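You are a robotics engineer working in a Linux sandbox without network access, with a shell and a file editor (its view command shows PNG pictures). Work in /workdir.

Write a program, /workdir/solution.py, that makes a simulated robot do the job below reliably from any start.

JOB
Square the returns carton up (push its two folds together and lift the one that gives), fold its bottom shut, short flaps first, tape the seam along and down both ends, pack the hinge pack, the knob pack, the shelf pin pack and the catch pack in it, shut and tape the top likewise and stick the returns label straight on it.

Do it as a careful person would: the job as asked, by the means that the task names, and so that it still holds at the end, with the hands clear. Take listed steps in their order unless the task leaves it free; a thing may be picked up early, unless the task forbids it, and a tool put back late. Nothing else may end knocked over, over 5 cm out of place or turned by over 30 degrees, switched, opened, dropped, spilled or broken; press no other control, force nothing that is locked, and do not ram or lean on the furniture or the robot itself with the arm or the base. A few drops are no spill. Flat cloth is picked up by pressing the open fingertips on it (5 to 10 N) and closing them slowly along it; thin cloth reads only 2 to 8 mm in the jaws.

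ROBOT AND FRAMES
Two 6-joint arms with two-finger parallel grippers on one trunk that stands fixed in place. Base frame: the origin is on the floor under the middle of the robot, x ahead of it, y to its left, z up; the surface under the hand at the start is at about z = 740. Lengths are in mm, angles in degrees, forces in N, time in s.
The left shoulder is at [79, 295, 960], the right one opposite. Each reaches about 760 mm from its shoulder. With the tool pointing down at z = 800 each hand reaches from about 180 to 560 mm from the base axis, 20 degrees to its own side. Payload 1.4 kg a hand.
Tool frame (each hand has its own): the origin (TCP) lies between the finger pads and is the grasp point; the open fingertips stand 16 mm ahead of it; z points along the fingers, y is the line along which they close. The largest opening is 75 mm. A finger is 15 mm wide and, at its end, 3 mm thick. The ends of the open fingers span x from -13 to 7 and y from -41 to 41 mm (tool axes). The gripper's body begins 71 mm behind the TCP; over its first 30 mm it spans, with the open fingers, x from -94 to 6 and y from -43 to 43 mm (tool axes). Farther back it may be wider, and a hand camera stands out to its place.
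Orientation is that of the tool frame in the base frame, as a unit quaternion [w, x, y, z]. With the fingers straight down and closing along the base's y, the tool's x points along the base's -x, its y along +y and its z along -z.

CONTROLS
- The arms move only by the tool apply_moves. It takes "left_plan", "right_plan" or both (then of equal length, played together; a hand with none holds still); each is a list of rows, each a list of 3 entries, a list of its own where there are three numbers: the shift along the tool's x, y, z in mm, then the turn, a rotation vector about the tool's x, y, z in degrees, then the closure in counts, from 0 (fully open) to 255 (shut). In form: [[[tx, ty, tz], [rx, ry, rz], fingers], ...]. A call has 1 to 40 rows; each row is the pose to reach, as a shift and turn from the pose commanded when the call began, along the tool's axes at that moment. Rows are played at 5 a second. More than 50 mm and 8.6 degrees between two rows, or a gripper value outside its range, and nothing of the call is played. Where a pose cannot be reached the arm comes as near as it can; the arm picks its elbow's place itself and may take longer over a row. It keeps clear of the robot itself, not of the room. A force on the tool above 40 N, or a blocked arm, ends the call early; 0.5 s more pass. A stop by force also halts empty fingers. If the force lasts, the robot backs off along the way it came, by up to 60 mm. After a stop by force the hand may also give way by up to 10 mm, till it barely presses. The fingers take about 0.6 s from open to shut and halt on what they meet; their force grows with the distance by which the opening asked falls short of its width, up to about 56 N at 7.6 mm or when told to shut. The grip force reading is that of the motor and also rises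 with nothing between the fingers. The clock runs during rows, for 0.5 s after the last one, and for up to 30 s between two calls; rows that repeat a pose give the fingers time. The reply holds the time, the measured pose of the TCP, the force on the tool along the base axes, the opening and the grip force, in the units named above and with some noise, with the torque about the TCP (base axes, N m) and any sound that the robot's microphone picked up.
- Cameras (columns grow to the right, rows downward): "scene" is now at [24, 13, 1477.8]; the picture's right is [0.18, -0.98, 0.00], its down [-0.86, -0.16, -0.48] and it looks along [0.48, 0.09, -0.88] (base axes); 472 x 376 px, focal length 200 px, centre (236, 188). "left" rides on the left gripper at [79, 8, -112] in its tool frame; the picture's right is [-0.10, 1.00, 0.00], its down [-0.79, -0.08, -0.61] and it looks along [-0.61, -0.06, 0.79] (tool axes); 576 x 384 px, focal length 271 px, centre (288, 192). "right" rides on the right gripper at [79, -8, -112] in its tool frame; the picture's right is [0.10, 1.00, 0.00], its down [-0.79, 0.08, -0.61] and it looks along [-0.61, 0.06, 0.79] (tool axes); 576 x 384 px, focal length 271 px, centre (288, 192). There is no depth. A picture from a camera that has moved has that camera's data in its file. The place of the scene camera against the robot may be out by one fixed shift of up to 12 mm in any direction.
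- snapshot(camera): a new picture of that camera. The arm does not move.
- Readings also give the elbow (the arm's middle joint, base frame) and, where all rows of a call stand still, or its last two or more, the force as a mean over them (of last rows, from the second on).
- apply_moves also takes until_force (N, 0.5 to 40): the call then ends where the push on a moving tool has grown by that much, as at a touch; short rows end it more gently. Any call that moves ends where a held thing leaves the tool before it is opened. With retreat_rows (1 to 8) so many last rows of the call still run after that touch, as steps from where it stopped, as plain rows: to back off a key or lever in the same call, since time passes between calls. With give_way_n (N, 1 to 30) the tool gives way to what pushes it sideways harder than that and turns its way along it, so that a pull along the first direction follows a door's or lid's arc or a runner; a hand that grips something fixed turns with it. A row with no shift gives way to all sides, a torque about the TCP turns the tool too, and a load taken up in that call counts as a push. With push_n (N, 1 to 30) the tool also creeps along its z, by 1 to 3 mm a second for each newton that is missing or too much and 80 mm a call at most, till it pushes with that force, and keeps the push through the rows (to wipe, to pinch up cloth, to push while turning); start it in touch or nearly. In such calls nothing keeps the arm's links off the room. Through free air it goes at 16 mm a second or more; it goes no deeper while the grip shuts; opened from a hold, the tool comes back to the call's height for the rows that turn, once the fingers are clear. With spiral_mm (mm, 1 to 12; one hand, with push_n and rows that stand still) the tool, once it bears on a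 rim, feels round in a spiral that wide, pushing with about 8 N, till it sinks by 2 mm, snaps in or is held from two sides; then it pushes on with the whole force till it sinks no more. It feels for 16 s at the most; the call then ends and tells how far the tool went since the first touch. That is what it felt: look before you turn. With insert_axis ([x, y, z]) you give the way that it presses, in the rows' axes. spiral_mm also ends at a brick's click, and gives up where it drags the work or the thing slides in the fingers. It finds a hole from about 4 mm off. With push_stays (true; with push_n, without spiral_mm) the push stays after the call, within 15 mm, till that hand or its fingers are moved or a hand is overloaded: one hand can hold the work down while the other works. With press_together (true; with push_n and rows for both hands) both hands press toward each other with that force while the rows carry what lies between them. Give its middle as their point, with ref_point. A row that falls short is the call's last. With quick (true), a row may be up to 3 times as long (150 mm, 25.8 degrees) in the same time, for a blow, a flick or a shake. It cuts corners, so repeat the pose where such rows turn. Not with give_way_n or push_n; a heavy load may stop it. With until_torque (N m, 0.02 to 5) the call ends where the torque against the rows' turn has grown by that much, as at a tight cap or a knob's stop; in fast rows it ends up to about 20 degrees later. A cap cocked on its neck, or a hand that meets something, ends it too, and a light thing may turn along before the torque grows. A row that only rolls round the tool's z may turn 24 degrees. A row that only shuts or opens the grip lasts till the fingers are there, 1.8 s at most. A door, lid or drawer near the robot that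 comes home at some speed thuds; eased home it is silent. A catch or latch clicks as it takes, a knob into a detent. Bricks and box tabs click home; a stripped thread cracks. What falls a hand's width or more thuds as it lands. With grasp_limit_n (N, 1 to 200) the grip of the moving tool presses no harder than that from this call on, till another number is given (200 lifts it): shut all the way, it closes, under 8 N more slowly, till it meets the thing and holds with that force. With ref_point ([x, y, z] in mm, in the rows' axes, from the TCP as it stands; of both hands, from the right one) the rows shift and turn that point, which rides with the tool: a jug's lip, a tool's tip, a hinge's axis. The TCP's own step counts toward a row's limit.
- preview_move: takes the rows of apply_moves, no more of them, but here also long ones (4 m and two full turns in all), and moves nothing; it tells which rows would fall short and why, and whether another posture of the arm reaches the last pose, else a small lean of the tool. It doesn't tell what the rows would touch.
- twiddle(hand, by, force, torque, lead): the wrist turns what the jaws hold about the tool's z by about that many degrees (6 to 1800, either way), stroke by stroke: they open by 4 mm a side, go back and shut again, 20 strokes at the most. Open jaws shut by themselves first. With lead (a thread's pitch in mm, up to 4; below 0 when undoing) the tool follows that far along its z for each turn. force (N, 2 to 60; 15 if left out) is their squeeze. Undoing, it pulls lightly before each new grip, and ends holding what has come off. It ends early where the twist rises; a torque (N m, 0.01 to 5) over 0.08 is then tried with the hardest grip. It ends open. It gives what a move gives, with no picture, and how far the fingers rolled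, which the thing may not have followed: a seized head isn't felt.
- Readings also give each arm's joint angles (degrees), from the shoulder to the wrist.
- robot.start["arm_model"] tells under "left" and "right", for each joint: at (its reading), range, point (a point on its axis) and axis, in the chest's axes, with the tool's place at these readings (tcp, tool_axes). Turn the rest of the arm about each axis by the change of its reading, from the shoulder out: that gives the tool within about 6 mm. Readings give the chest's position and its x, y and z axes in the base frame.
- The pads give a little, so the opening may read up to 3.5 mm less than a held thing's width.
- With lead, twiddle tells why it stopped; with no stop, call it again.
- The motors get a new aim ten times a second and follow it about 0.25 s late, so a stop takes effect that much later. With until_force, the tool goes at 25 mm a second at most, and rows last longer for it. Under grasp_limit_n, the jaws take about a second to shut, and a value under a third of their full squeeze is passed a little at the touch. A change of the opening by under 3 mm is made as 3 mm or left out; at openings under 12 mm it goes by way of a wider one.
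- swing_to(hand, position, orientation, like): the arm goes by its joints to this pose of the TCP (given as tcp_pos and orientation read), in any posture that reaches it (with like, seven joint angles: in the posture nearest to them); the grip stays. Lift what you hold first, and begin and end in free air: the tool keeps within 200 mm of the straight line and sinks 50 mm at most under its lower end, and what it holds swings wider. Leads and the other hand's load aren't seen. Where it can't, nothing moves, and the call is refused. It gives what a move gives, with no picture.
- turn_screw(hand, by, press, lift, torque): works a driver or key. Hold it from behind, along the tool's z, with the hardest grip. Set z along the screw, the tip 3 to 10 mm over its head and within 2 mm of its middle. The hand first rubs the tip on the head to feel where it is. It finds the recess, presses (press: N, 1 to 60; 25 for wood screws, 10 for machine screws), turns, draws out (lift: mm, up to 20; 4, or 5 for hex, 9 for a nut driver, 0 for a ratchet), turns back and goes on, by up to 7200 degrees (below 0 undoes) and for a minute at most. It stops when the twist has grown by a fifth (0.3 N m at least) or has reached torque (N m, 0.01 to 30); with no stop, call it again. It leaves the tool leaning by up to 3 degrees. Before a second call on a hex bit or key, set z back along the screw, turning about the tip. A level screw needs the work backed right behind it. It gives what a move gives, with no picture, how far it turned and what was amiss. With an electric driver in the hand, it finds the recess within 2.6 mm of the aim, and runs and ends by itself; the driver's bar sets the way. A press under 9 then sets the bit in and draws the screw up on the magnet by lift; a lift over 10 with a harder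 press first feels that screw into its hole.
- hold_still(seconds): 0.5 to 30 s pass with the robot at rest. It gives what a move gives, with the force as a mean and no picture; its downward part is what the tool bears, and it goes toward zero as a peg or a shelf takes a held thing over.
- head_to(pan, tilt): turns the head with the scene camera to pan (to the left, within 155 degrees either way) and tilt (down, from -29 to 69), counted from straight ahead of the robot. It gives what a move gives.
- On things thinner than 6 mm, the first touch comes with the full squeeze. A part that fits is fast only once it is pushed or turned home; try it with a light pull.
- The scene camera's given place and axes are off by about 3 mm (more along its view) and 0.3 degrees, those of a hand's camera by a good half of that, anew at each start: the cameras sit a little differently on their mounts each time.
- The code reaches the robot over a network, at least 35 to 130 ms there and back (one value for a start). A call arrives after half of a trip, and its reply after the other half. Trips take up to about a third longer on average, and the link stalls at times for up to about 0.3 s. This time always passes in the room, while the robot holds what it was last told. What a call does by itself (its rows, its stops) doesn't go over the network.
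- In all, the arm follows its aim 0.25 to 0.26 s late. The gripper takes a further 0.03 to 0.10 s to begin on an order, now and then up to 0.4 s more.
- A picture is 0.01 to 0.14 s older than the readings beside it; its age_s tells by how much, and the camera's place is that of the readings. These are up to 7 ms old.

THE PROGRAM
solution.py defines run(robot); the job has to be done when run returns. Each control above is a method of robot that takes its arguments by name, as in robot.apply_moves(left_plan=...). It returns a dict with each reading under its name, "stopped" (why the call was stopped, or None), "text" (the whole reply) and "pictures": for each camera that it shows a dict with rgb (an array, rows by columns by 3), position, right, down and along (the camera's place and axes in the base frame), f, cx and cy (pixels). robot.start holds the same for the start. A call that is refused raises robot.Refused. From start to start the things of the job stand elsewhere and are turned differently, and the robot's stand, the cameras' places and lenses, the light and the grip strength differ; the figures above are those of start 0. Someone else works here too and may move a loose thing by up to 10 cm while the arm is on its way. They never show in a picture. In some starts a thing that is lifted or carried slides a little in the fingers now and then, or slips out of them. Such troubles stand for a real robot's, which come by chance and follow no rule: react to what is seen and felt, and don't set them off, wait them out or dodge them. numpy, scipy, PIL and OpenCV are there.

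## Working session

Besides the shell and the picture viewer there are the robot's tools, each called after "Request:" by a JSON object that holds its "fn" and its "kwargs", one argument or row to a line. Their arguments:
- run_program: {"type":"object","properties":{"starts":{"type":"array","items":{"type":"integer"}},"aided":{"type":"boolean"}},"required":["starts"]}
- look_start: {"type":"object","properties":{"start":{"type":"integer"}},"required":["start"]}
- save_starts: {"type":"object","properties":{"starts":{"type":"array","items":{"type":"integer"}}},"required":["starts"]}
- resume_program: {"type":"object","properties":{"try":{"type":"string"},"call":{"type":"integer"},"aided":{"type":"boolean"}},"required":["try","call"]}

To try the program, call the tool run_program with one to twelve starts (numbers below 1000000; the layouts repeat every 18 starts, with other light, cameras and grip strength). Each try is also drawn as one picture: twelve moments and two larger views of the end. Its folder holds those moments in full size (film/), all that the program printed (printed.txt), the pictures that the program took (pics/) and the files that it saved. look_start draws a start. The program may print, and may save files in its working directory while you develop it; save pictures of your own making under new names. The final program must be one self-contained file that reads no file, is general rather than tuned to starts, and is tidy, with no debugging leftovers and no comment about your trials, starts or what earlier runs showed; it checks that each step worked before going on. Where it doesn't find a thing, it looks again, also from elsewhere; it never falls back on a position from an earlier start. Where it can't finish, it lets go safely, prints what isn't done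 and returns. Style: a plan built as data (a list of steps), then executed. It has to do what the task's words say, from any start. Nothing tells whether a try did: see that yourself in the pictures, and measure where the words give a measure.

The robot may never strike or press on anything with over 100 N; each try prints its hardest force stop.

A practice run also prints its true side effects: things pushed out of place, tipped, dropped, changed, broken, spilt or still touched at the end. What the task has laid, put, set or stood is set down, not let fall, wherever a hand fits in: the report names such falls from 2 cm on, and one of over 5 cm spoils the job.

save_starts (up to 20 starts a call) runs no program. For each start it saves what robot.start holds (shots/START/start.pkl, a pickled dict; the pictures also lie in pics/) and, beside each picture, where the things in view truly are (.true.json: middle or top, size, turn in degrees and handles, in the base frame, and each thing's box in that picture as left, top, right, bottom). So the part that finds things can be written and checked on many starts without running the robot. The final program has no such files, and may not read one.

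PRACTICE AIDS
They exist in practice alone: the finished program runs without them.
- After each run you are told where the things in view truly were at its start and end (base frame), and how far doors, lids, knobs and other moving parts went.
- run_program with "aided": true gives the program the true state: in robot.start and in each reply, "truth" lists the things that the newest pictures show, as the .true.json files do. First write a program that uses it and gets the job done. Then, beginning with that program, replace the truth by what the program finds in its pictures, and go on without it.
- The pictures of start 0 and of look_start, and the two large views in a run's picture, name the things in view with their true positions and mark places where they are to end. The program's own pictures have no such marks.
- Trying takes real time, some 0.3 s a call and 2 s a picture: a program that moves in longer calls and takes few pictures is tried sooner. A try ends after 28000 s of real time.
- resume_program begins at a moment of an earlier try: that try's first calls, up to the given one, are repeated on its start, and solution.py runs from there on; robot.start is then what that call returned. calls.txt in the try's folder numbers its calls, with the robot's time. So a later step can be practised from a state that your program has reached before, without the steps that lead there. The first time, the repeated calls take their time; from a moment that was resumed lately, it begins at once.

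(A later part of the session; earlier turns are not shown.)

```bash
cd /workdir; cat src/d_things.py src/e_plan.py
```

```text
from c_rig import *


# ---------------------------------------------------------------- the things of the job

TABLE = 740.0
TRUNK = [Block(Pose((30, 0, 885)), (240, 810, 30)), Block(Pose((15, 5, 1200)), (40, 40, 640))]


def box(middle, size, sides=4):
    return Block(Pose(middle), size, sides)


class Thing:
    """Something on the table. In its own frame, the blocks parts cover it, and the edges of the blocks shown are
    those that pictures show. It has its colour about its point mark, and its looks may be turned by up to turn."""
    parts = shown = colour = None
    mark, turn, weight, balance = np.zeros(3), 180, 0.0, np.zeros(3)
    spread, sure = (8, 8, 6), 0.68

    def __init__(self, name, pose):
        self.name, self.pose = name, pose

    def at(self, pose):
        twin = copy.copy(self)
        twin.pose = pose
        return twin

    def changed(self, x):
        return self.at(self.pose.turned(Z, x[2], self.pose.p) + (x[0], x[1], 0))

    def variants(self):
        """The ways in which it may lie after a fall."""
        return [self]

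    def blocks(self):
        return [block.at(self.pose) for block in self.parts]

    def looks(self):
        return [block.at(self.pose) for block in self.shown] if self.shown else self.blocks()

    def balls(self, spacing=25.0):
        return np.vstack([block.balls(spacing) for block in self.blocks()])


class Table(Thing):
    """The table, and the wall along its left edge."""
    parts = [box((0, 0, -50), (900, 2000, 100)), box((0, 720, 300), (1400, 100, 1200))]
    shown, turn, sure = [box((0, 0, -12), (700, 1300, 24))], 3, 0.5


class Leaflet(Thing):
    shown = [Block(Pose((0, -20, 2), rot(X, -30)), (420, 3, 300))]
    parts = shown + [box((0, 30, 0), (420, 60, 130))]
    colour, turn = (0.28, -0.19, -0.23), 45


class Feeder(Thing):
    LABEL = box((0, -26.5, 38), (76, 114, 0.4))
    parts = [box((0, 3.5, -0.5), (119, 107, 73)), LABEL]
    colour = (-0.47, -0.25, -0.32)


class Pack(Thing):
    turn, squeeze = 90, 22

    def __init__(self, name, size, colour):
        super().__init__(name, Pose(Z * (TABLE + size[2] / 2)))
        self.size, self.width, self.colour, self.parts = vec(*size), size[1], colour, [box((0, 0, 0), size)]

    def variants(self):
        length, width, height = sorted(self.size, reverse=True)
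        packs = [Pack(self.name, size, self.colour)
                 for size in ((length, width, height), (length, height, width), (width, height, length))]
        return [pack.at(level(*self.pose.p[:2], pack.pose.p[2], self.pose.yaw)) for pack in packs]


class Label(Thing):
    """Its origin is where it is held. As an obstacle it is as thick as its free end may droop."""
    parts, shown, width = [box((0, 43, -25), (76, 114, 50))], [box((0, 43, 0), (76, 114, 0.4))], 0
    colour, mark, sure = (0.4, -0.21, -0.26), vec(0, 43, 0), 0.5


class Gun(Thing):
    """x runs from the handle to the roller, and z is up while the gun lies on its side plate."""
    ROLLER = vec(141, -50.5, 0)
    weight, balance, width, squeeze = 5.0, vec(10, -5, 0), 22, 200
    parts = [box((-90, -18.5, 0), (129, 22, 34)), box((36, 9, 0), (109, 72, 58)), box((36, 9, 0), (72, 109, 58)),
             box((108, -22, 0), (36, 50, 58)), box((141, -45, 0), (24, 35, 58))]
    shown = [box((36.5, 9, 1.3), (107, 107, 47.5), 24), box((36.5, 9, 25.3), (72, 72, 0.4), 18),
             box((140.5, -51, 1.5), (24, 24, 51), 10), Block(Pose((-93.5, -18.5, 0), rot(Y, 90)), (33, 22, 121), 8)]
    colour, mark = (-0.1, 0.55, -0.21), vec(36, 9, 25)

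    def variants(self):
        return [self.at(level(*self.pose.p[:2], TABLE + 29, self.pose.yaw) @ Pose(R=rot(X, roll))) for roll in (0, 180)]


class Carton(Thing):
    """x runs along the seam, z toward the upper end; the origin is midway between the walls.

    lean is the angle by which it is out of square, with the wall at +y shifted toward +x.
    angles holds how far each flap (end, kind, side) is folded in; taped tells whether the upper ones are fixed."""
    FLAP, SPAN = 81.0, (150, 216)
    SHORT, LONG = 0, 1
    spread, sure, taped = (8, 8, 5), 0.56, False

    def __init__(self, name):
        super().__init__(name, Pose(Z * (TABLE + 6.5), rot(X, 90)))
        self.lean, self.guesses = 88.0, []
        self.angles = {key: 0.0 for key in itertools.product((1, -1), (self.SHORT, self.LONG), (1, -1))}

    def at(self, pose):
        twin = super().at(pose)
        twin.angles = dict(self.angles)
        return twin

    def changed(self, x):
        """After x, y and the turn may come changes of the height, the lean and the upper flaps' angles."""
        twin, (rise, lean, *flaps) = super().changed(x), np.r_[x[3:], np.zeros(9 - len(x))]
        twin.lean += lean
        lying, u = abs(self.pose.R[2, 1]), self.pose.R[:, 0]
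        twin.pose += Z * rise + lying * 80 * (Z * (cosd(twin.lean) - cosd(self.lean)) + u * (sind(twin.lean) - sind(self.lean)))
        for key, angle in zip(self.angles, [] if self.taped else flaps):
            twin.angles[key] += angle
        return twin

    def variants(self):
        return [self, *self.guesses]

    def sheared(self, lean):
        return self.changed(vec(0, 0, 0, 0, lean - self.lean))

    def folded(self, kind):
        """The lesser angle of a pair of flaps of the upper end."""
        return min(self.angles[1, kind, side] for side in (1, -1))

    def wall(self, kind, side):
        """A wall's frame: the origin is in its middle, x is the carton's z, z its outward normal."""
        slanted = rot(Z, -self.lean)
        out = side * (slanted @ X, Y)[kind]
        middle = side * (110 * X, slanted @ Y * 80)[kind] + 2 * out
        return self.pose @ Pose(middle, np.column_stack([Z, np.cross(out, Z), out]))

    def flap(self, end, kind, side, angle=None):
        """A flap's frame: the origin is mid-hinge, x runs out along it, z is its outward normal."""
        angle = self.angles[end, kind, side] if angle is None else angle
        return self.wall(kind, side) @ Pose(X * end * (49, 53)[kind], rot(Z, 90 - 90 * end) @ rot(Y, angle))

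    def leaf(self, key, angle=None):
        return Block(self.flap(*key, angle) @ Pose(X * self.FLAP / 2), (self.FLAP, self.SPAN[key[1]], 4))

    def fold(self, kind, angle, end=1):
        self.angles.update({(end, kind, side): angle for side in (1, -1)})

    def flip(self):
        """Counts the other end as the upper one."""
        self.pose, self.taped = self.pose @ Pose(R=rot(X, 180)), False
        self.angles = {(end, kind, side): self.angles[-end, kind, side * (1 - 2 * kind)] for end, kind, side in self.angles}

    def blocks(self, *without):
        walls = [Block(self.wall(kind, side), ((98, 164, 4), (106, 224, 4))[kind])
                 for kind in (self.SHORT, self.LONG) for side in (1, -1)]
        return walls + [self.leaf(key) for key in self.angles if key not in without]
from d_things import *


# ---------------------------------------------------------------- planning

FAR = 40.0


def attitudes():
    """Tool orientations all over the lower hemisphere and a little beyond."""
    ways = [(lean, swing, roll) for lean in range(0, 101, 10)
            for swing in np.linspace(0, 360, max(1, round(30 * sind(lean))), endpoint=False)
            for roll in range(0, 360, 15)]
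    lean, swing, roll = np.array(ways).T
    return rot(Z, swing) @ rot(Y, -lean) @ rot(Z, roll - swing) @ DOWN


ATTITUDES = attitudes()


def clearance(balls, blocks, others=None):
    """The least gap, up to FAR, between each set of balls and the blocks or other balls."""
    flat = balls.reshape(-1, 4)
    gaps = np.full(len(flat), FAR)
    *places, radii = flat.T.copy()
    low, high = places - (radii + FAR), places + (radii + FAR)

    def near(a, b):
        close = (high[2] > a[2]) & (low[2] < b[2])
        for k in (0, 1):
            close &= (high[k] > a[k]) & (low[k] < b[k])
        return np.flatnonzero(close)

    for block in blocks:
        reach = np.abs(block.pose.R) @ block.half
        some = near(block.pose.p - reach, block.pose.p + reach)
        if len(some):
            gaps[some] = np.minimum(gaps[some], block.gaps(flat[some]))
    sizes = np.digitize(others[:, 3], (3, 12, 20)) if others is not None else ()
    for part in [others[sizes == size] for size in set(sizes)]:
        some = near((part[:, :3] - part[:, 3:]).min(axis=0), (part[:, :3] + part[:, 3:]).max(axis=0))
        distance, nearest = spatial.cKDTree(part[:, :3]).query(flat[some, :3], distance_upper_bound=FAR + 90)
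        gaps[some] = np.minimum(gaps[some], distance - part[nearest % len(part), 3] - flat[some, 3])
    return gaps.reshape(balls.shape[:-1]).min(axis=-1)


def strain(room, gap):
    """The cost of a posture that is short of joint room or of clearance."""
    return np.maximum(0, 18 - room) ** 2 / 8 + np.maximum(0, 16 - gap) ** 2 / 4 + 1e3 * ((room < 3) | (gap < 2))


class Stage:
    """Tool poses that would all do at one moment, with a cost for each and what is in the way then.

    The hand must also have room when it is moved by each of the shifts, and with a load that it has yet to take.
    It may come nearer by leeway where what is in the way gives."""

    def __init__(self, poses, cost, blocks, gap=0.0, others=None, shifts=(), load=np.zeros((0, 4)), leeway=0):
        self.poses, self.cost, self.blocks, self.gap, self.others = poses[:], cost, blocks, gap, others
        self.shifts, self.load, self.leeway = [np.zeros(3), *shifts], load, leeway

    def clearance(self, hand, q):
        tool = np.vstack([hand.tool(self.gap, touching=True), self.load])
        return self.leeway + np.concatenate([clearance(hand.arm.outline(q[k:k + 300], tool), self.blocks, self.others)
                                             for k in range(0, len(q), 300)])


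def choose(hand, stages, keep=250, smooth=1.0):
    """The best pose of each stage, such that the arm moves little between them, and the worst cost."""
    layers = []
    for stage in stages:
        q, room = map(np.array, zip(*[hand.arm.inverse(stage.poses + shift) for shift in stage.shifts]))
        cost = stage.cost + strain(room.min(axis=0), FAR)
        best = np.argsort(cost)[:keep * 3]
        cost = cost[best] + strain(90, np.min([stage.clearance(hand, shifted[best]) for shifted in q], axis=0))
        order = np.argsort(cost)[:keep]
        layers.append((best[order], q[0, best[order]], cost[order]))
    total, back = layers[0][2], []
    for (_, before, _), (_, q, cost) in zip(layers, layers[1:]):
        sums = total + smooth * ((q[:, None] - before) ** 2).sum(-1) / 100
        back.append(sums.argmin(axis=1))
        total = cost + sums.min(axis=1)
    picks = [total.argmin()]
    for links in reversed(back):
        picks.insert(0, links[picks[0]])
    return ([stage.poses[layer[0][k]] for stage, layer, k in zip(stages, layers, picks)],
            max(layer[2][k] for layer, k in zip(layers, picks)))


def rate(hand, stages, keep=2000):
    """For stages whose poses go together by their index, as with a grip that is kept: the cost of each index."""
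    postures = [[hand.arm.inverse(stage.poses + shift) for shift in stage.shifts] for stage in stages]
    rooms = [np.min([room for _, room in shifted], axis=0) for shifted in postures]
    cost = sum(stage.cost for stage in stages) + strain(np.min(rooms, axis=0), FAR)
    best, gaps = np.argsort(cost)[:np.clip((cost < 1e3).sum(), 1, keep)], np.zeros(len(cost))
    gaps[best] = np.min([stage.clearance(hand, q[best]) for stage, shifted in zip(stages, postures) for q, _ in shifted], axis=0)
    return cost + strain(90, gaps)


def route(hand, goal, tool, blocks, others):
    """Postures that lead from the hand's aim to the goal posture, clear of everything; None if none is found."""
    arm = hand.arm
    start = arm.inverse(hand.aim.pose)[0]
    ends = arm.outline(np.array([start, goal]), tool)
    slack = clearance(ends, blocks, others)
    if slack[1] < -8 or arm.room(goal) < 1:
        return None

    def length(a, b):
        return np.abs((a - b) * (1.5, 1.5, 1.2, 1, 1, 0.8)).max(axis=-1) + 0.1 * norm(a - b)

    def free(q, wanted):
        balls = arm.outline(q, tool)
        moved = norm(balls[:, None, :, :3] - ends[..., :3])[..., :len(tool)].mean(axis=-1)
        need = np.minimum(wanted, (slack - 1 + 0.15 * moved).min(axis=1))
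        return clearance(balls, blocks, others) >= need

    def joined(a, b, wanted):
        return free(line(a, b, 3 + int(length(a, b) / 4))[1:-1], wanted).all()

    rng = np.random.default_rng(0)
    for wanted, count in ((25, 150), (25, 500), (12, 500), (4, 500)):
        if joined(start, goal, wanted):
            return [goal]
        vias = start + (goal - start) * rng.uniform(0, 1, (count, 1))
        vias += (rng.normal(size=(count, 6)) * (20, 20, 25, 30, 25, 25) - (0, 18, 5, 0, 0, 0)) * rng.uniform(
            0.2, 1.3, (count, 1))
        shifted = [arm.inverse(arm.forward(end) + rng.normal(size=(count // 4, 3)) * 90)[0] for end in (start, goal)]
        vias = np.vstack([vias, *shifted])
        vias = vias[arm.room(vias) > 8]
        vias = vias[free(vias, wanted + 10)]
        outward, inward = [], []
        for via in vias[np.argsort(length(start, vias) + length(vias, goal))][:count // 4]:
            first, second = joined(start, via, wanted), joined(via, goal, wanted)
            if first and second:
                return [via, goal]
            outward += [via] * bool(first)
            inward += [via] * bool(second)
        pairs = sorted(itertools.product(outward, inward),
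                       key=lambda p: length(start, p[0]) + length(*p) + length(p[1], goal))
        for a, b in pairs[::1 + len(pairs) // 60]:
            if joined(a, b, wanted):
                return [a, b, goal]
    return None


class Bench(Rig):
    """The robot with what it knows of the things before it."""

    def __init__(self, robot):
        super().__init__(robot)
        self.things = []

    def blocks(self, *without):
        without += self.left.thing, self.right.thing
        return TRUNK + [block for thing in self.things if thing not in without for block in thing.blocks()]

    def plan(self, hand, stages, what, **options):
        poses, cost = choose(hand, stages, **options)
        if cost >= 1e3:
            raise Failure(f"the {hand.name} hand has no room to {what}")
        return poses

    def plan_grip(self, stages, what, hands=None):
        """The hand and its poses that suit all the stages best."""
        cost, hand = min(((rate(hand, stages), hand) for hand in hands or self.hands), key=lambda option: option[0].min())
        if cost.min() >= 1e3:
            raise Failure(f"no hand has room to {what}")
        return hand, [stage.poses[cost.argmin()] for stage in stages]

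    def travel(self, hand, pose, gap=None, rest=2, without=()):
        """Takes the hand to the pose through free air."""
        gap = hand.aim.gap if gap is None else gap
        tool = hand.tool(hand.gap if hand.thing else gap)
        postures = route(hand, hand.arm.inverse(pose)[0], tool, self.blocks(*without), self.other(hand).outline())
        if postures is None:
            raise Failure(f"no free way for the {hand.name} hand")
        ways, before = [], hand.arm.inverse(hand.aim.pose)[0]
        for q in postures:
            poses = hand.arm.forward(line(before, q, 60))
            steps = [poses[k].distance(poses[k + 1]) for k in range(59)]
            count = math.ceil(max(np.max(steps, axis=0) * 59 / (40, 8)) + 0.01)
            ways += [Way(hand.arm.forward(posture), gap) for posture in line(before, q, count + 1)[1:]]
            ways += ways[-1:] * (rest if q is postures[-1] else 1)
            before = q
        self.play({hand: ways}, {})
        if hand.adrift:
            self.anchor(hand)
```

```bash
cd /workdir; sed -n 1,420p src/i_steps.py
```

```text
from h_look import *


# ---------------------------------------------------------------- the steps of the job

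def leaning(toward, deg, side):
    """The tool points down, its tip leaning toward a direction; the fingers close along side."""
    return axes(-Z * cosd(deg) + unit(toward) * sind(deg), side)


RAMP, RAMP_POINT = unit((1, 0, 1)), vec(-31, 0, -6)
TIP_CORNERS = np.array([(x, y, 16.0) for x in (-8, 7) for y in (-3, 3)])


def touching(spot, normal, R):
    """Tool poses that put the shut fingertips on a spot of a face."""
    depth = -(((TIP_CORNERS - TIP) @ np.swapaxes(R, -1, -2)) @ normal).min(axis=-1)
    return placed(TIP, spot + depth[..., None] * normal, R)


def slant(R, normal):
    """The angle between the fingers and the way into a face."""
    return np.degrees(np.arccos(np.clip(-R[..., 2] @ normal, -1, 1)))


FINGER_EDGES = np.vstack([line((a, y * 3, 16), (b, y * 14, -20), 13) for a, b in ((-8, -45), (7, 9)) for y in (1, -1)])


def press(flap, angle, reach=58.0):
    """Poses, their costs and the force with which shut fingers push on a flap's face, or hook over its edge."""
    points = (FINGER_EDGES - TIP) @ np.swapaxes(flap.R.T @ ATTITUDES, -1, -2)
    over = points[..., 0] < Carton.FLAP - reach
    depth = -np.where(over, points[..., 2], 0).min(axis=1)
    good = (depth < 28) & (slant(ATTITUDES, flap.R[:, 2]) < 115)
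    R, depth = ATTITUDES[good], depth[good]
    poses = placed(TIP, flap @ (vec(reach, 0, 2) + depth[:, None] * Z), R)
    force = -flap.R[:, 2] * np.interp(angle, (0, 40), (100, 320)) / reach
    return poses, slant(R, flap.R[:, 2]) ** 2 / 400, force


def wedge(flap, angle):
    """The same for the slanted backs of the fingers bearing down on its edge, which pins the carton to the table."""
    inward = flap.R[:, 0] * sind(angle) - flap.R[:, 2] * cosd(angle)
    ramp, best = ATTITUDES @ RAMP, min(22, 72 - angle)
    slope = atan2d(ramp[:, 2], ramp @ inward)
    good = (np.abs(slope - best) < 10) & (ramp @ inward > 0.6)
    R, ramp, slope = ATTITUDES[good], ramp[good], slope[good, None]
    normal = Z * cosd(slope) - inward * sind(slope)
    edge = flap @ (X * Carton.FLAP) + Z * Carton.FLAP * (1 - cosd(min(angle, 0)))
    lift = 9 * np.abs((R[..., 1] * normal).sum(-1, keepdims=True)) + 1
    cost = (slope[:, 0] - best) ** 2 / 20 + 20 * (ramp @ flap.R[:, 1]) ** 2 + 20 * R[:, 2, 1] ** 2
    return placed(RAMP_POINT, edge + normal * lift, R), cost, inward * 1.6 - Z * 3.5


def rest_angle(folded):
    """Where a flap springs back to."""
    return 0.65 * (folded - 15)


def hover(pose):
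    """The shift to where the tool waits over a pose, clear of the trunk."""
    return Z * 60 + X * np.maximum(0, 240 - pose.p[..., :1])


def grasp(poses, cost, blocks, thing):
    """The stage of taking or leaving a thing from above."""
    return Stage(poses, cost, blocks, thing.width + 16, shifts=[Z * 28, hover(poses[:])], leeway=5)


HEEL = vec(7, 3, 16)


def fold_stop(off, up=0, force=0):
    """The left fingers as a stop for the flat carton's fold that stays down, in the frame of the table under it."""
    return Way(placed(HEEL, (-195 - off, -27, up), rot(X, 27) @ leaning(X, 35, -X)), 0, X * force, HEEL * (1, -1, 1))


def fold_lift(angle, off=0, up=0, force=0, down=0):
    """The right fingers as they push the other fold and lift it through the angle."""
    edge, spot = vec(-1, 7.5, 16), vec(30 + off + 160 * cosd(angle), -25, 3.5 + up + 160 * sind(angle))
    push = -force * vec(cosd(0.42 * angle), 0, sind(0.42 * angle)) - Z * down
    return Way(placed(edge, spot, leaning(-X, np.interp(angle, (20, 88), (35, 15)), -X)), 9, push, edge)


def gun_grip(facing, lean):
    """The tool's pose on the gun's handle, with the camera toward the roll or away from it."""
    return Pose(vec(-68, -18.5, -2) + np.multiply.outer(facing, 16 * X), rot(Y, -lean) @ rot(Z, 180 * facing) @ DOWN)


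WORK_GRIP = gun_grip(1, 5)


def at_roller(s, z, tilt):
    """The gun's pose on the carton that has the roller at s along the seam and at height z, the handle tilted ahead."""
    return placed(Gun.ROLLER, (s, 0, z), rot(Y, -tilt) @ np.column_stack([-Z, X, -Y]))


# Where each pack goes (along and across the seam), the end it is held by, the tool's lean on it, and its tilt.
SLOTS = {"hinge pack": (56, 40, -1, 12, 24), "knob pack": (-34, 43, 1, -7, 24),
         "shelf pin pack": (57, -23, -1, 13, 0), "catch pack": (-28, -23, 1, -4, -2)}


WORK_SPACE = box((420, -200, 800), (300, 500, 300))
FLAT = box((0, 0, 12), (384, 268, 0)).balls(20)


class Job(Eyes):
    def __init__(self, robot):
        super().__init__(robot)
        self.homes = {}

    def crowding(self, balls, *without):
        """The cost of each set of balls for coming close to the things on the table."""
        return strain(90, clearance(balls, self.blocks(self.table, *without)) - 4)

    def overhang(self, points):
        """The cost of each point for lying near the table's edge."""
        top = self.table.looks()[0]
        return strain(90, (top.half - np.abs(top.pose.inv() @ points))[..., :2].min(axis=-1))

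    def both_to(self, poses, gap=0):
        if clearance(self.left.outline(poses[self.left], gap), [], self.right.outline()) < 30:
            self.aside(self.right)
        self.travel(self.left, poses[self.left], gap, rest=0)
        self.travel(self.right, poses[self.right], gap)

    # ------------------------------------------------------------ picking and placing

    def pick(self, hand, thing, pose):
        """Takes the thing up with the tool in the pose. Returns how far it has slipped."""
        gap = min(75, thing.width + 28)
        if Stage(pose[None], 0, self.blocks(thing, self.table), gap).clearance(hand, hand.arm.inverse(pose[None])[0]) < 10:
            gap = thing.width + 16
        self.travel(hand, pose + hover(pose), gap)
        pose, = self.confirm(thing, pose)
        self.go(hand, pose + hover(pose), pose + Z * 28, pose, step=11, rest=2)
        self.go(hand, Way(gap=0), rest=3, grasp_limit_n=thing.squeeze)
        if abs(hand.gap + 2 - thing.width) > 6:
            raise Failure(f"the {hand.name} hand has missed the {thing.name}")
        thing.rest = thing.pose
        self.homes.setdefault(thing.name, thing.pose)
        hand.hold(thing, thing.pose.inv() @ pose)
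        self.go(hand, pose + Z * 20, pose + hover(pose), step=11, rest=2)
        return self.check_grip(hand)

    def release(self, hand, path):
        """Lowers the held thing along the path of tool poses, lets go of it, and goes back."""
        thing = hand.thing
        self.go(hand, *path[:-1], path[-1] + Z * 8, step=10, rest=1)
        hand.let_go()
        thing.pose = path[-1] @ hand.grip.inv()
        self.go(hand, path[-1], step=3, rest=2)
        self.go(hand, Way(gap=thing.width + 8 + 20 * (thing is self.gun)), rest=3, grasp_limit_n=200)
        self.go(hand, *path[-2::-1], step=14, rest=1)

    def put(self, hand, place):
        self.travel(hand, place @ hand.grip + hover(place @ hand.grip))
        self.check_grip(hand)
        pose = place @ hand.grip
        self.release(hand, [pose + hover(pose), pose + Z * 28, pose])

    # ------------------------------------------------------------ the tape gun

    def move_gun(self, places, cost):
        """Lays the gun at the best of the places."""
        gun, best = self.gun, np.argsort(cost)[:60]
        index, facing, lean = grid(best, (0, 1), (0, 10, 20))
        index, grips = index.astype(int), gun_grip(facing, np.where(facing, 5, 25) + lean)
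        stages = [grasp(poses @ grips, (cost[index] + lean / 5) / 2, self.blocks(gun), gun) for poses in (gun.pose, places[index])]
        hand, (start, end) = self.plan_grip(stages, "move the tape gun", [self.right])
        place = end @ start.inv() @ gun.pose
        self.pick(hand, gun, start)
        self.put(hand, place)
        self.look(gun)
        if max(gun.pose.distance(place)) > 15:
            raise Failure("the tape gun does not lie where it should")

    def park_gun(self):
        """Lays the gun clear of the work, and turned so that it can be taken up for taping."""
        gun = self.gun
        x, y, yaw = grid(range(280, 600, 10), range(-720, -440, 10), range(-130, 71, 10))
        places = level(x, y, gun.pose.p[2], yaw)
        cost = self.overhang(places @ gun.balance + Z) + self.overhang(places @ gun.balance - 20 * X)
        cost += ((x - 350) ** 2 + (y + 640) ** 2) / 3000
        cost += np.maximum(0, 130 - WORK_SPACE.gaps(carried(places, gun.at(Pose()).balls(60))).min(axis=1)) ** 2 / 400
        cost = rate(self.right, [Stage(places @ WORK_GRIP, cost, self.blocks(gun), 50, shifts=[Z * 60],
                                       load=gun.at(WORK_GRIP.inv() + Z * -10).balls(60))])
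        self.move_gun(places, cost)

    def return_gun(self):
        """Lays the gun back where it was, or as near as the carton lets it."""
        gun, home = self.gun, self.homes[self.gun.name]
        x, y, turn = grid(range(-24, 25, 8), range(-24, 25, 8), range(-15, 16, 5))
        places = level(home.p[0] + x, home.p[1] + y, home.p[2], home.yaw + turn)
        balls = carried(places, gun.at(Pose()).balls() + (0, 0, 0, 6))
        if self.crowding(balls, gun).min() > 15:
            self.push_away()
        self.move_gun(places, self.crowding(balls, gun) + (x ** 2 + y ** 2) / 100 + turn ** 2 / 50)

    def push_away(self):
        """Slides the finished carton to the left."""
        x, y, yaw = grid(range(360, 451, 10), range(-160, -79, 10), (-94, -90, -86))
        places = level(x, y, self.carton.pose.p[2], yaw)
        cost = self.crowding(carried(places, box((0, 0, 0), (330, 180, 100)).balls(30)), self.carton)
        self.turn(places[(cost + (x - 410) ** 2 / 300 + (y + 100) ** 2 / 100).argmin()], air=0)

    # ------------------------------------------------------------ squaring

    def flat_place(self):
        """The frame of the table under the flat carton."""
        return level(*self.carton.pose.p[:2], TABLE, self.carton.pose.yaw)

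    def squaring_place(self, *without, bother=8):
        """The best place to square the flat carton and to stand it up from, and its cost. Moving it costs bother."""
        now, blocks = self.flat_place(), self.blocks(self.carton, *without)
        x, y, yaw = np.column_stack([(*now.p[:2], now.yaw), grid(range(370, 461, 10), range(-270, -139, 10), range(-102, -85, 4))])
        places = level(x, y, TABLE, yaw)
        cost = (x - 415) ** 2 / 200 + (y + 200) ** 2 / 600 + (yaw + 92) ** 2 / 30 + bother * (np.arange(len(x)) > 0)
        cost += np.maximum(0, 395 - x + 2 * (yaw + 90)) ** 2 / 6
        cost += self.crowding(carried(places, FLAT), self.carton, *without) + self.overhang(places @ (-70 * Y))
        for hand, ways in ((self.right, [fold_lift(2, 10, 10), fold_lift(2, 10, 40), fold_lift(86), fold_lift(136, 12)]),
                           (self.left, [fold_stop(14, 10), fold_stop(-12, 10), fold_stop(48, 160)])):
            cost = rate(hand, [Stage(places @ way.pose, cost / len(ways), blocks, way.gap, leeway=3) for way in ways])
        return places[cost.argmin()], cost.min()

    def make_room(self):
        """Moves packs to the left as long as they hinder the squaring."""
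        packs = list(self.packs.values())
        ideal, least = self.squaring_place(*packs)
        while packs and self.squaring_place()[1] > least + 25:
            packs.sort(key=lambda pack: -norm(pack.pose.p - ideal @ (-150 * X)))
            x, y, yaw = grid(range(280, 541, 20), range(140, 381, 20), range(-90, 90, 30))
            places = level(x, y, packs[-1].pose.p[2], yaw)
            self.carry(packs.pop(), places, (x - 380) ** 2 / 2000 + (y - 220) ** 2 / 2000)

    def slide_way(self, goal):
        """The flat carton's next place on its way to the goal, clear of the other things."""
        now = self.flat_place()
        x, y, yaw = np.column_stack([(*goal.p[:2], goal.yaw), grid(range(340, 481, 20), range(-320, -99, 20), now.yaw + np.arange(-45, 46, 15))])
        vias, cost = level(x, y, TABLE, yaw), np.zeros(len(x))
        wanted = min(12, clearance(carried(now, FLAT), self.blocks(self.table, self.carton)) - 1)
        for end in (now, goal):
            shift, turn = end.p - vias.p, wrap(end.yaw - yaw)
            cost += np.hypot(norm(shift), 2 * turn) + 10 * (norm(shift) > 1)
            for part in np.linspace(0, 1, 7)[:-1]:
                balls = carried(Pose(vias.p + part * shift, rot(Z, yaw + part * turn)), FLAT)
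                cost += 30 * np.maximum(0, wanted - clearance(balls, self.blocks(self.table, self.carton)))
        cost[1:] += 1e4 * (np.hypot(norm(vias.p - now.p), 2 * wrap(yaw - now.yaw)) < 30)[1:]
        via = vias[cost.argmin()]
        return now.toward(via, min(1, 45 / (now.distance(via)[1] + 1e-6)))

    def slide(self, press=6.0):
        """Slides the flat carton under both hands' fingertips to where there is room to square it."""
        self.look(self.carton)
        for count in range(8):
            now, (goal, cost) = self.flat_place(), self.squaring_place(bother=8 + 5 * count)
            if cost >= 1e3:
                raise Failure("there is no room to square the carton up")
            if max(now.distance(goal)) < 1 or self.carton.lean < 75:
                return
            end = self.slide_way(goal)
            frames = [now.toward(end, part) for part in np.linspace(0, 1, 4)]
            across = frames[1].R.T @ Y
            spot = across / np.abs(across / (150, 100, 1)).max()
            R, paths = ATTITUDES[slant(ATTITUDES, Z) < 40], {}
            for hand in self.hands:
                stages = [Stage(touching(frame @ (12 * Z - hand.arm.side * spot), Z, R), slant(R, Z) ** 2 / 300,
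                                self.blocks(self.carton), shifts=[Z * 40]) for frame in frames]
                paths[hand] = self.plan(hand, stages, "slide the carton", smooth=4)
            self.both_to({hand: path[0] + Z * 40 for hand, path in paths.items()})
            self.confirm(self.carton)
            self.move({hand: [path[0] + Z * 10, Way(path[0], push=-press * Z, at=TIP)] for hand, path in paths.items()},
                      step=8, rest=2)
            self.move({hand: [Way(pose, push=3 * unit((pose @ TIP) - (path[0] @ TIP)) - press * Z, at=TIP) for pose in path[1:]]
                       for hand, path in paths.items()}, step=8, rest=2)
            for _ in range(2):
                lags = {hand: (hand.aim.pose @ TIP - hand.pose() @ TIP) * (1, 1, 0) for hand in paths}
                self.move({hand: [Way(push=hand.aim.push + lag * min(0.4, 4 / (norm(lag) + 1e-6)), at=TIP)]
                           for hand, lag in lags.items()}, step=4, rest=1)
            self.move({hand: [Way(path[-1]), path[-1] + Z * 50] for hand, path in paths.items()}, step=12, rest=1)
            self.carton.pose = end @ now.inv() @ self.carton.pose
            self.look(self.carton)
        raise Failure("the flat carton does not slide")

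    def square(self, shift=12):
        """Pushes the two folds together, lifts the one that gives, and bends it beyond square so that it stays."""
        left, right, carton = self.left, self.right, self.carton

        def play(stops, lifts, **options):
            self.move({hand: [way.within(frame) for way in ways]
                       for hand, frame, ways in ((left, place + Z * floor, stops), (right, place, lifts)) if ways}, **options)

        if carton.lean < 35:
            return
        place, floor = self.flat_place(), 0
        self.travel(left, place @ fold_stop(12, 45).pose, 0, rest=0)
        self.travel(right, place @ fold_lift(2, 10, 40).pose, 9)
        place, = self.confirm(carton, place)
        carton.guesses = [carton.sheared(lean) for lean in (88, 65, 40, 10)]
        play([fold_stop(12, 20)], [fold_lift(2, 10, 20)], rest=2)
        play([fold_stop(12, -4)], [fold_lift(2, 10, -4)], step=4, rest=2)
        floor = (left.pose() @ HEEL)[2] + 1 - TABLE
        self.watch(f"floor {floor:.1f}")
        play([fold_stop(12), fold_stop(-4), fold_stop(0, 0, 9)],
             [fold_lift(2, 10, -4), fold_lift(2, -4, -4), fold_lift(2, 0, -4, 9)], step=4, rest=2)
        for angle, force in ((8, 14), (8, 22), (14, 18), (25, 13), (40, 9), (55, 6), (70, 5), (86, 4)):
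            play([fold_stop(0, 0, 0.9 * force)], [fold_lift(angle, 0, 0, force)], step=6, rest=1)
            self.watch(angle)
        play([fold_stop(-shift, 0, 3)] * 3,
             [fold_lift(86, shift, 0, 4), fold_lift(95, shift, -1, 3, 1), fold_lift(105, shift, -2, 2, 4)], step=10, rest=1)
        play([fold_stop(25 - shift, 5), fold_stop(60 - shift, 160), fold_stop(120 - shift, 200)], None)
        play(None, [fold_lift(angle, shift, -2, 0, 5) for angle in np.linspace(105, 136, 6)], step=8, rest=10)
        self.watch(136)
        play(None, [fold_lift(angle, shift, -1) for angle in np.linspace(136, 100, 7)]
             + [fold_lift(90, shift, 4), fold_lift(80, shift, 8), fold_lift(70, shift, 15), fold_lift(70, shift + 15, 60)],
             step=10, rest=1)
        carton.pose, carton.lean = place @ Pose((shift - 78, 0, 84), rot(X, 90)), 0
        carton.spread = (8, 8, 5, 2, 12, 5, 5, 5, 5)
        self.look(carton)
        if carton.lean > 35:
            raise Failure("the carton has not stayed square")

    # ------------------------------------------------------------ turning and moving the carton

    def work_place(self, height):
        """Where the standing carton can be folded and taped; its own place if that is nearly as good as any."""
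        now = self.carton.pose
        x, y, yaw = np.column_stack([(*now.p[:2], now.yaw), grid(range(400, 451, 10), range(-220, -99, 10), range(-94, -69, 4))])
        places = level(x, y, TABLE + height, yaw)
        cost = (x - 430) ** 2 / 100 + (y + 122) ** 2 / 300 + (yaw + 85) ** 2 / 20
        cost[0] += -15 if now.R[2, 2] > 0.9 else 1e3
        cost += self.crowding(carried(places, box((0, 15, 40 - height / 2), (260, 220, 80 + height)).balls(30)), self.carton)
        stations = (165, -14, 3), (126, 65, 3), (-10, 64, 30), (-80, 63, 84), (-126, -20, 85), (-175, 10, 40)
        stages = [Stage(places @ at_roller(*station) @ WORK_GRIP, cost / 6, self.blocks(self.carton, self.table), 20,
                        shifts=[-18 * X], load=self.gun.at(WORK_GRIP.inv()).balls(40)) for station in stations]
        return places[rate(self.right, stages).argmin()]

    def stand_up(self):
        """Takes the lying carton by the flap on top of its bottom end and stands it with that end up."""
        carton, key, goal = self.carton, (1, Carton.LONG, 1), self.work_place(134)
        if carton.pose.R[2, 2] > 0.9:
            return
        hinge, yaw = carton.pose.inv() @ carton.flap(*key).p, carton.pose.yaw
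        start, foot = carton.pose @ hinge, goal @ (0, -82, -134)
        first, along, slew, side = grid((0, 10, 20, 30), range(-60, 61, 20), range(-80, 81, 10), (1, -1))
        path = [(placed(hinge, point, rot(Z, yaw) @ rot(X, 90 - angle)), bend) for point, angle, bend in (
            (start + Z * 8, 2, -first), (start + Z * 50, 17, -0.7 * first), (vec(*start[:2], TABLE + 250), 45, -0.4 * first - 3))]
        path += [(goal.turned(goal.R[:, 0], tilt, foot) + Z * up, bend)
                 for tilt, up, bend in ((14, 24, -15), (13, 2, -15), (7, 0, -11), (0, 0, -6))]
        grips = placed(TIP, (Carton.FLAP - 24) * X + along[:, None] * Y, rot(Z, slew) @ axes(-X, side[:, None] * Z))
        stages = [Stage(twin.flap(*key, bend) @ grips, 0, self.blocks(carton) + twin.blocks(key), leeway=8)
                  for pose, bend in path for twin in [carton.at(pose)]]
        beside = stages[0].poses + Z * (start[2] - stages[0].poses.p[:, 2:])
        stages = [Stage(beside + carton.pose.R[:, 2] * 34, 0, self.blocks(), 54, leeway=3),
                  Stage(beside, first ** 2 / 60 + along ** 2 / 300 + slew ** 2 / 600, self.blocks(), 54, leeway=8), *stages,
                  Stage(stages[-1].poses + Z * 60, 0, self.blocks(carton) + carton.at(goal).blocks(), 40)]
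        self.aside()
        hand, poses = self.plan_grip(stages, "stand the carton up")
        self.travel(hand, poses[0], 54)
        poses[1:4] = self.confirm(carton, *poses[1:4])
        carton.guesses = [carton.at(carton.pose), carton.at(goal)]
        self.go(hand, poses[1], step=12, rest=2)
        self.go(hand, Way(gap=24), Way(poses[2], 0), step=6, rest=4)
        self.watch("pinched")
        hand.weight, hand.weight_at = 1.9, np.zeros(3)
        self.go(hand, *poses[3:6], step=14, turn=5, rest=3)
        self.watch("up")
        hand.let_go()
        for pose in poses[6:9]:
            self.go(hand, pose, step=6, turn=4, rest=2)
            self.watch("down")
        self.go(hand, Way(gap=40), rest=4)
        self.go(hand, poses[9], step=15, rest=1)
        carton.pose = goal
        carton.fold(Carton.SHORT, 0), carton.fold(Carton.LONG, 0)
        self.look(carton)
        if carton.pose.R[2, 2] < 0.9:
            raise Failure("the carton has not stood up")

    def plan_turn(self, goal, air, squeeze=12.0):
        """Paths on which the fingertips take the carton by its end walls and turn it a quarter on, to the goal.

        The left hand's two spread fingertips turn it; the right hand's shut ones are the pivot."""
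        left, right, carton = self.left, self.right, self.carton
        start, axis, gap = carton.pose, vec(0, 0, -8), 50
        corners = start.inv() @ carton.balls(1000)[:, :3]
        frames = []
        for part, lifted in ((0, 0), (0, 1), (0.25, 1), (0.5, 1), (0.75, 1), (1, 1), (1, 0)):
            frame = start.toward(goal, part, axis)
            frames.append(frame + Z * (TABLE + air - (frame @ corners)[:, 2].min()) * lifted)
        if max(self.crowding(carton.at(frame).balls(), carton) for frame in frames[2:]) >= 1e3:
            raise Failure("there is no room to turn the carton over")
        scenes = [self.blocks(carton) + carton.at(frame).blocks() for frame in frames]

        def stages(sign, R, cost, gap, rigid):
            for k, (frame, blocks) in enumerate(zip(frames, scenes)):
                out, turned = sign * frame.R[:, 0], (frame.R if rigid else rot(Z, frame.yaw)) @ R
                yield Stage(touching(frame @ (axis + X * sign * 114), out, turned), cost, blocks, gap,
                            shifts=[out * 25] * (k in (0, len(frames) - 1)))

        lean = np.arange(-45, 46, 5)
        drives = [list(stages(-1, rot(X, roll) @ axes(X, Y) @ rot(Y, lean), lean ** 2 / 100, gap, True))
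                  for roll in range(0, 360, 15)]
        drive = self.plan(left, min(drives, key=lambda option: choose(left, option)[1]), "turn the carton over")
        R = rot(Z, -start.yaw) @ ATTITUDES
        R = R[slant(R, X) < 55]
        pivot = self.plan(right, list(stages(1, R, slant(R, X) ** 2 / 100, 0, False)), "turn the carton over", smooth=6)
        return {hand: [Way(pose, gap, -sign * squeeze * frame.R[:, 0], TIP) for pose, frame in zip(poses, frames)]
                for hand, poses, gap, sign in ((left, drive, gap, -1), (right, pivot, 0, 1))}

    def turn(self, goal, air=24):
        carton, paths = self.carton, self.plan_turn(goal, air)

        def loose(index, *offs):
            return {hand: [Way(path[index].pose - unit(path[index].push) * off, at=TIP) for off in offs]
                    for hand, path in paths.items()}

        for hand, ways in loose(0, 25).items():
            self.travel(hand, ways[0].pose, paths[hand][0].gap, rest=1)
        change, = self.confirm(carton, Pose())
```

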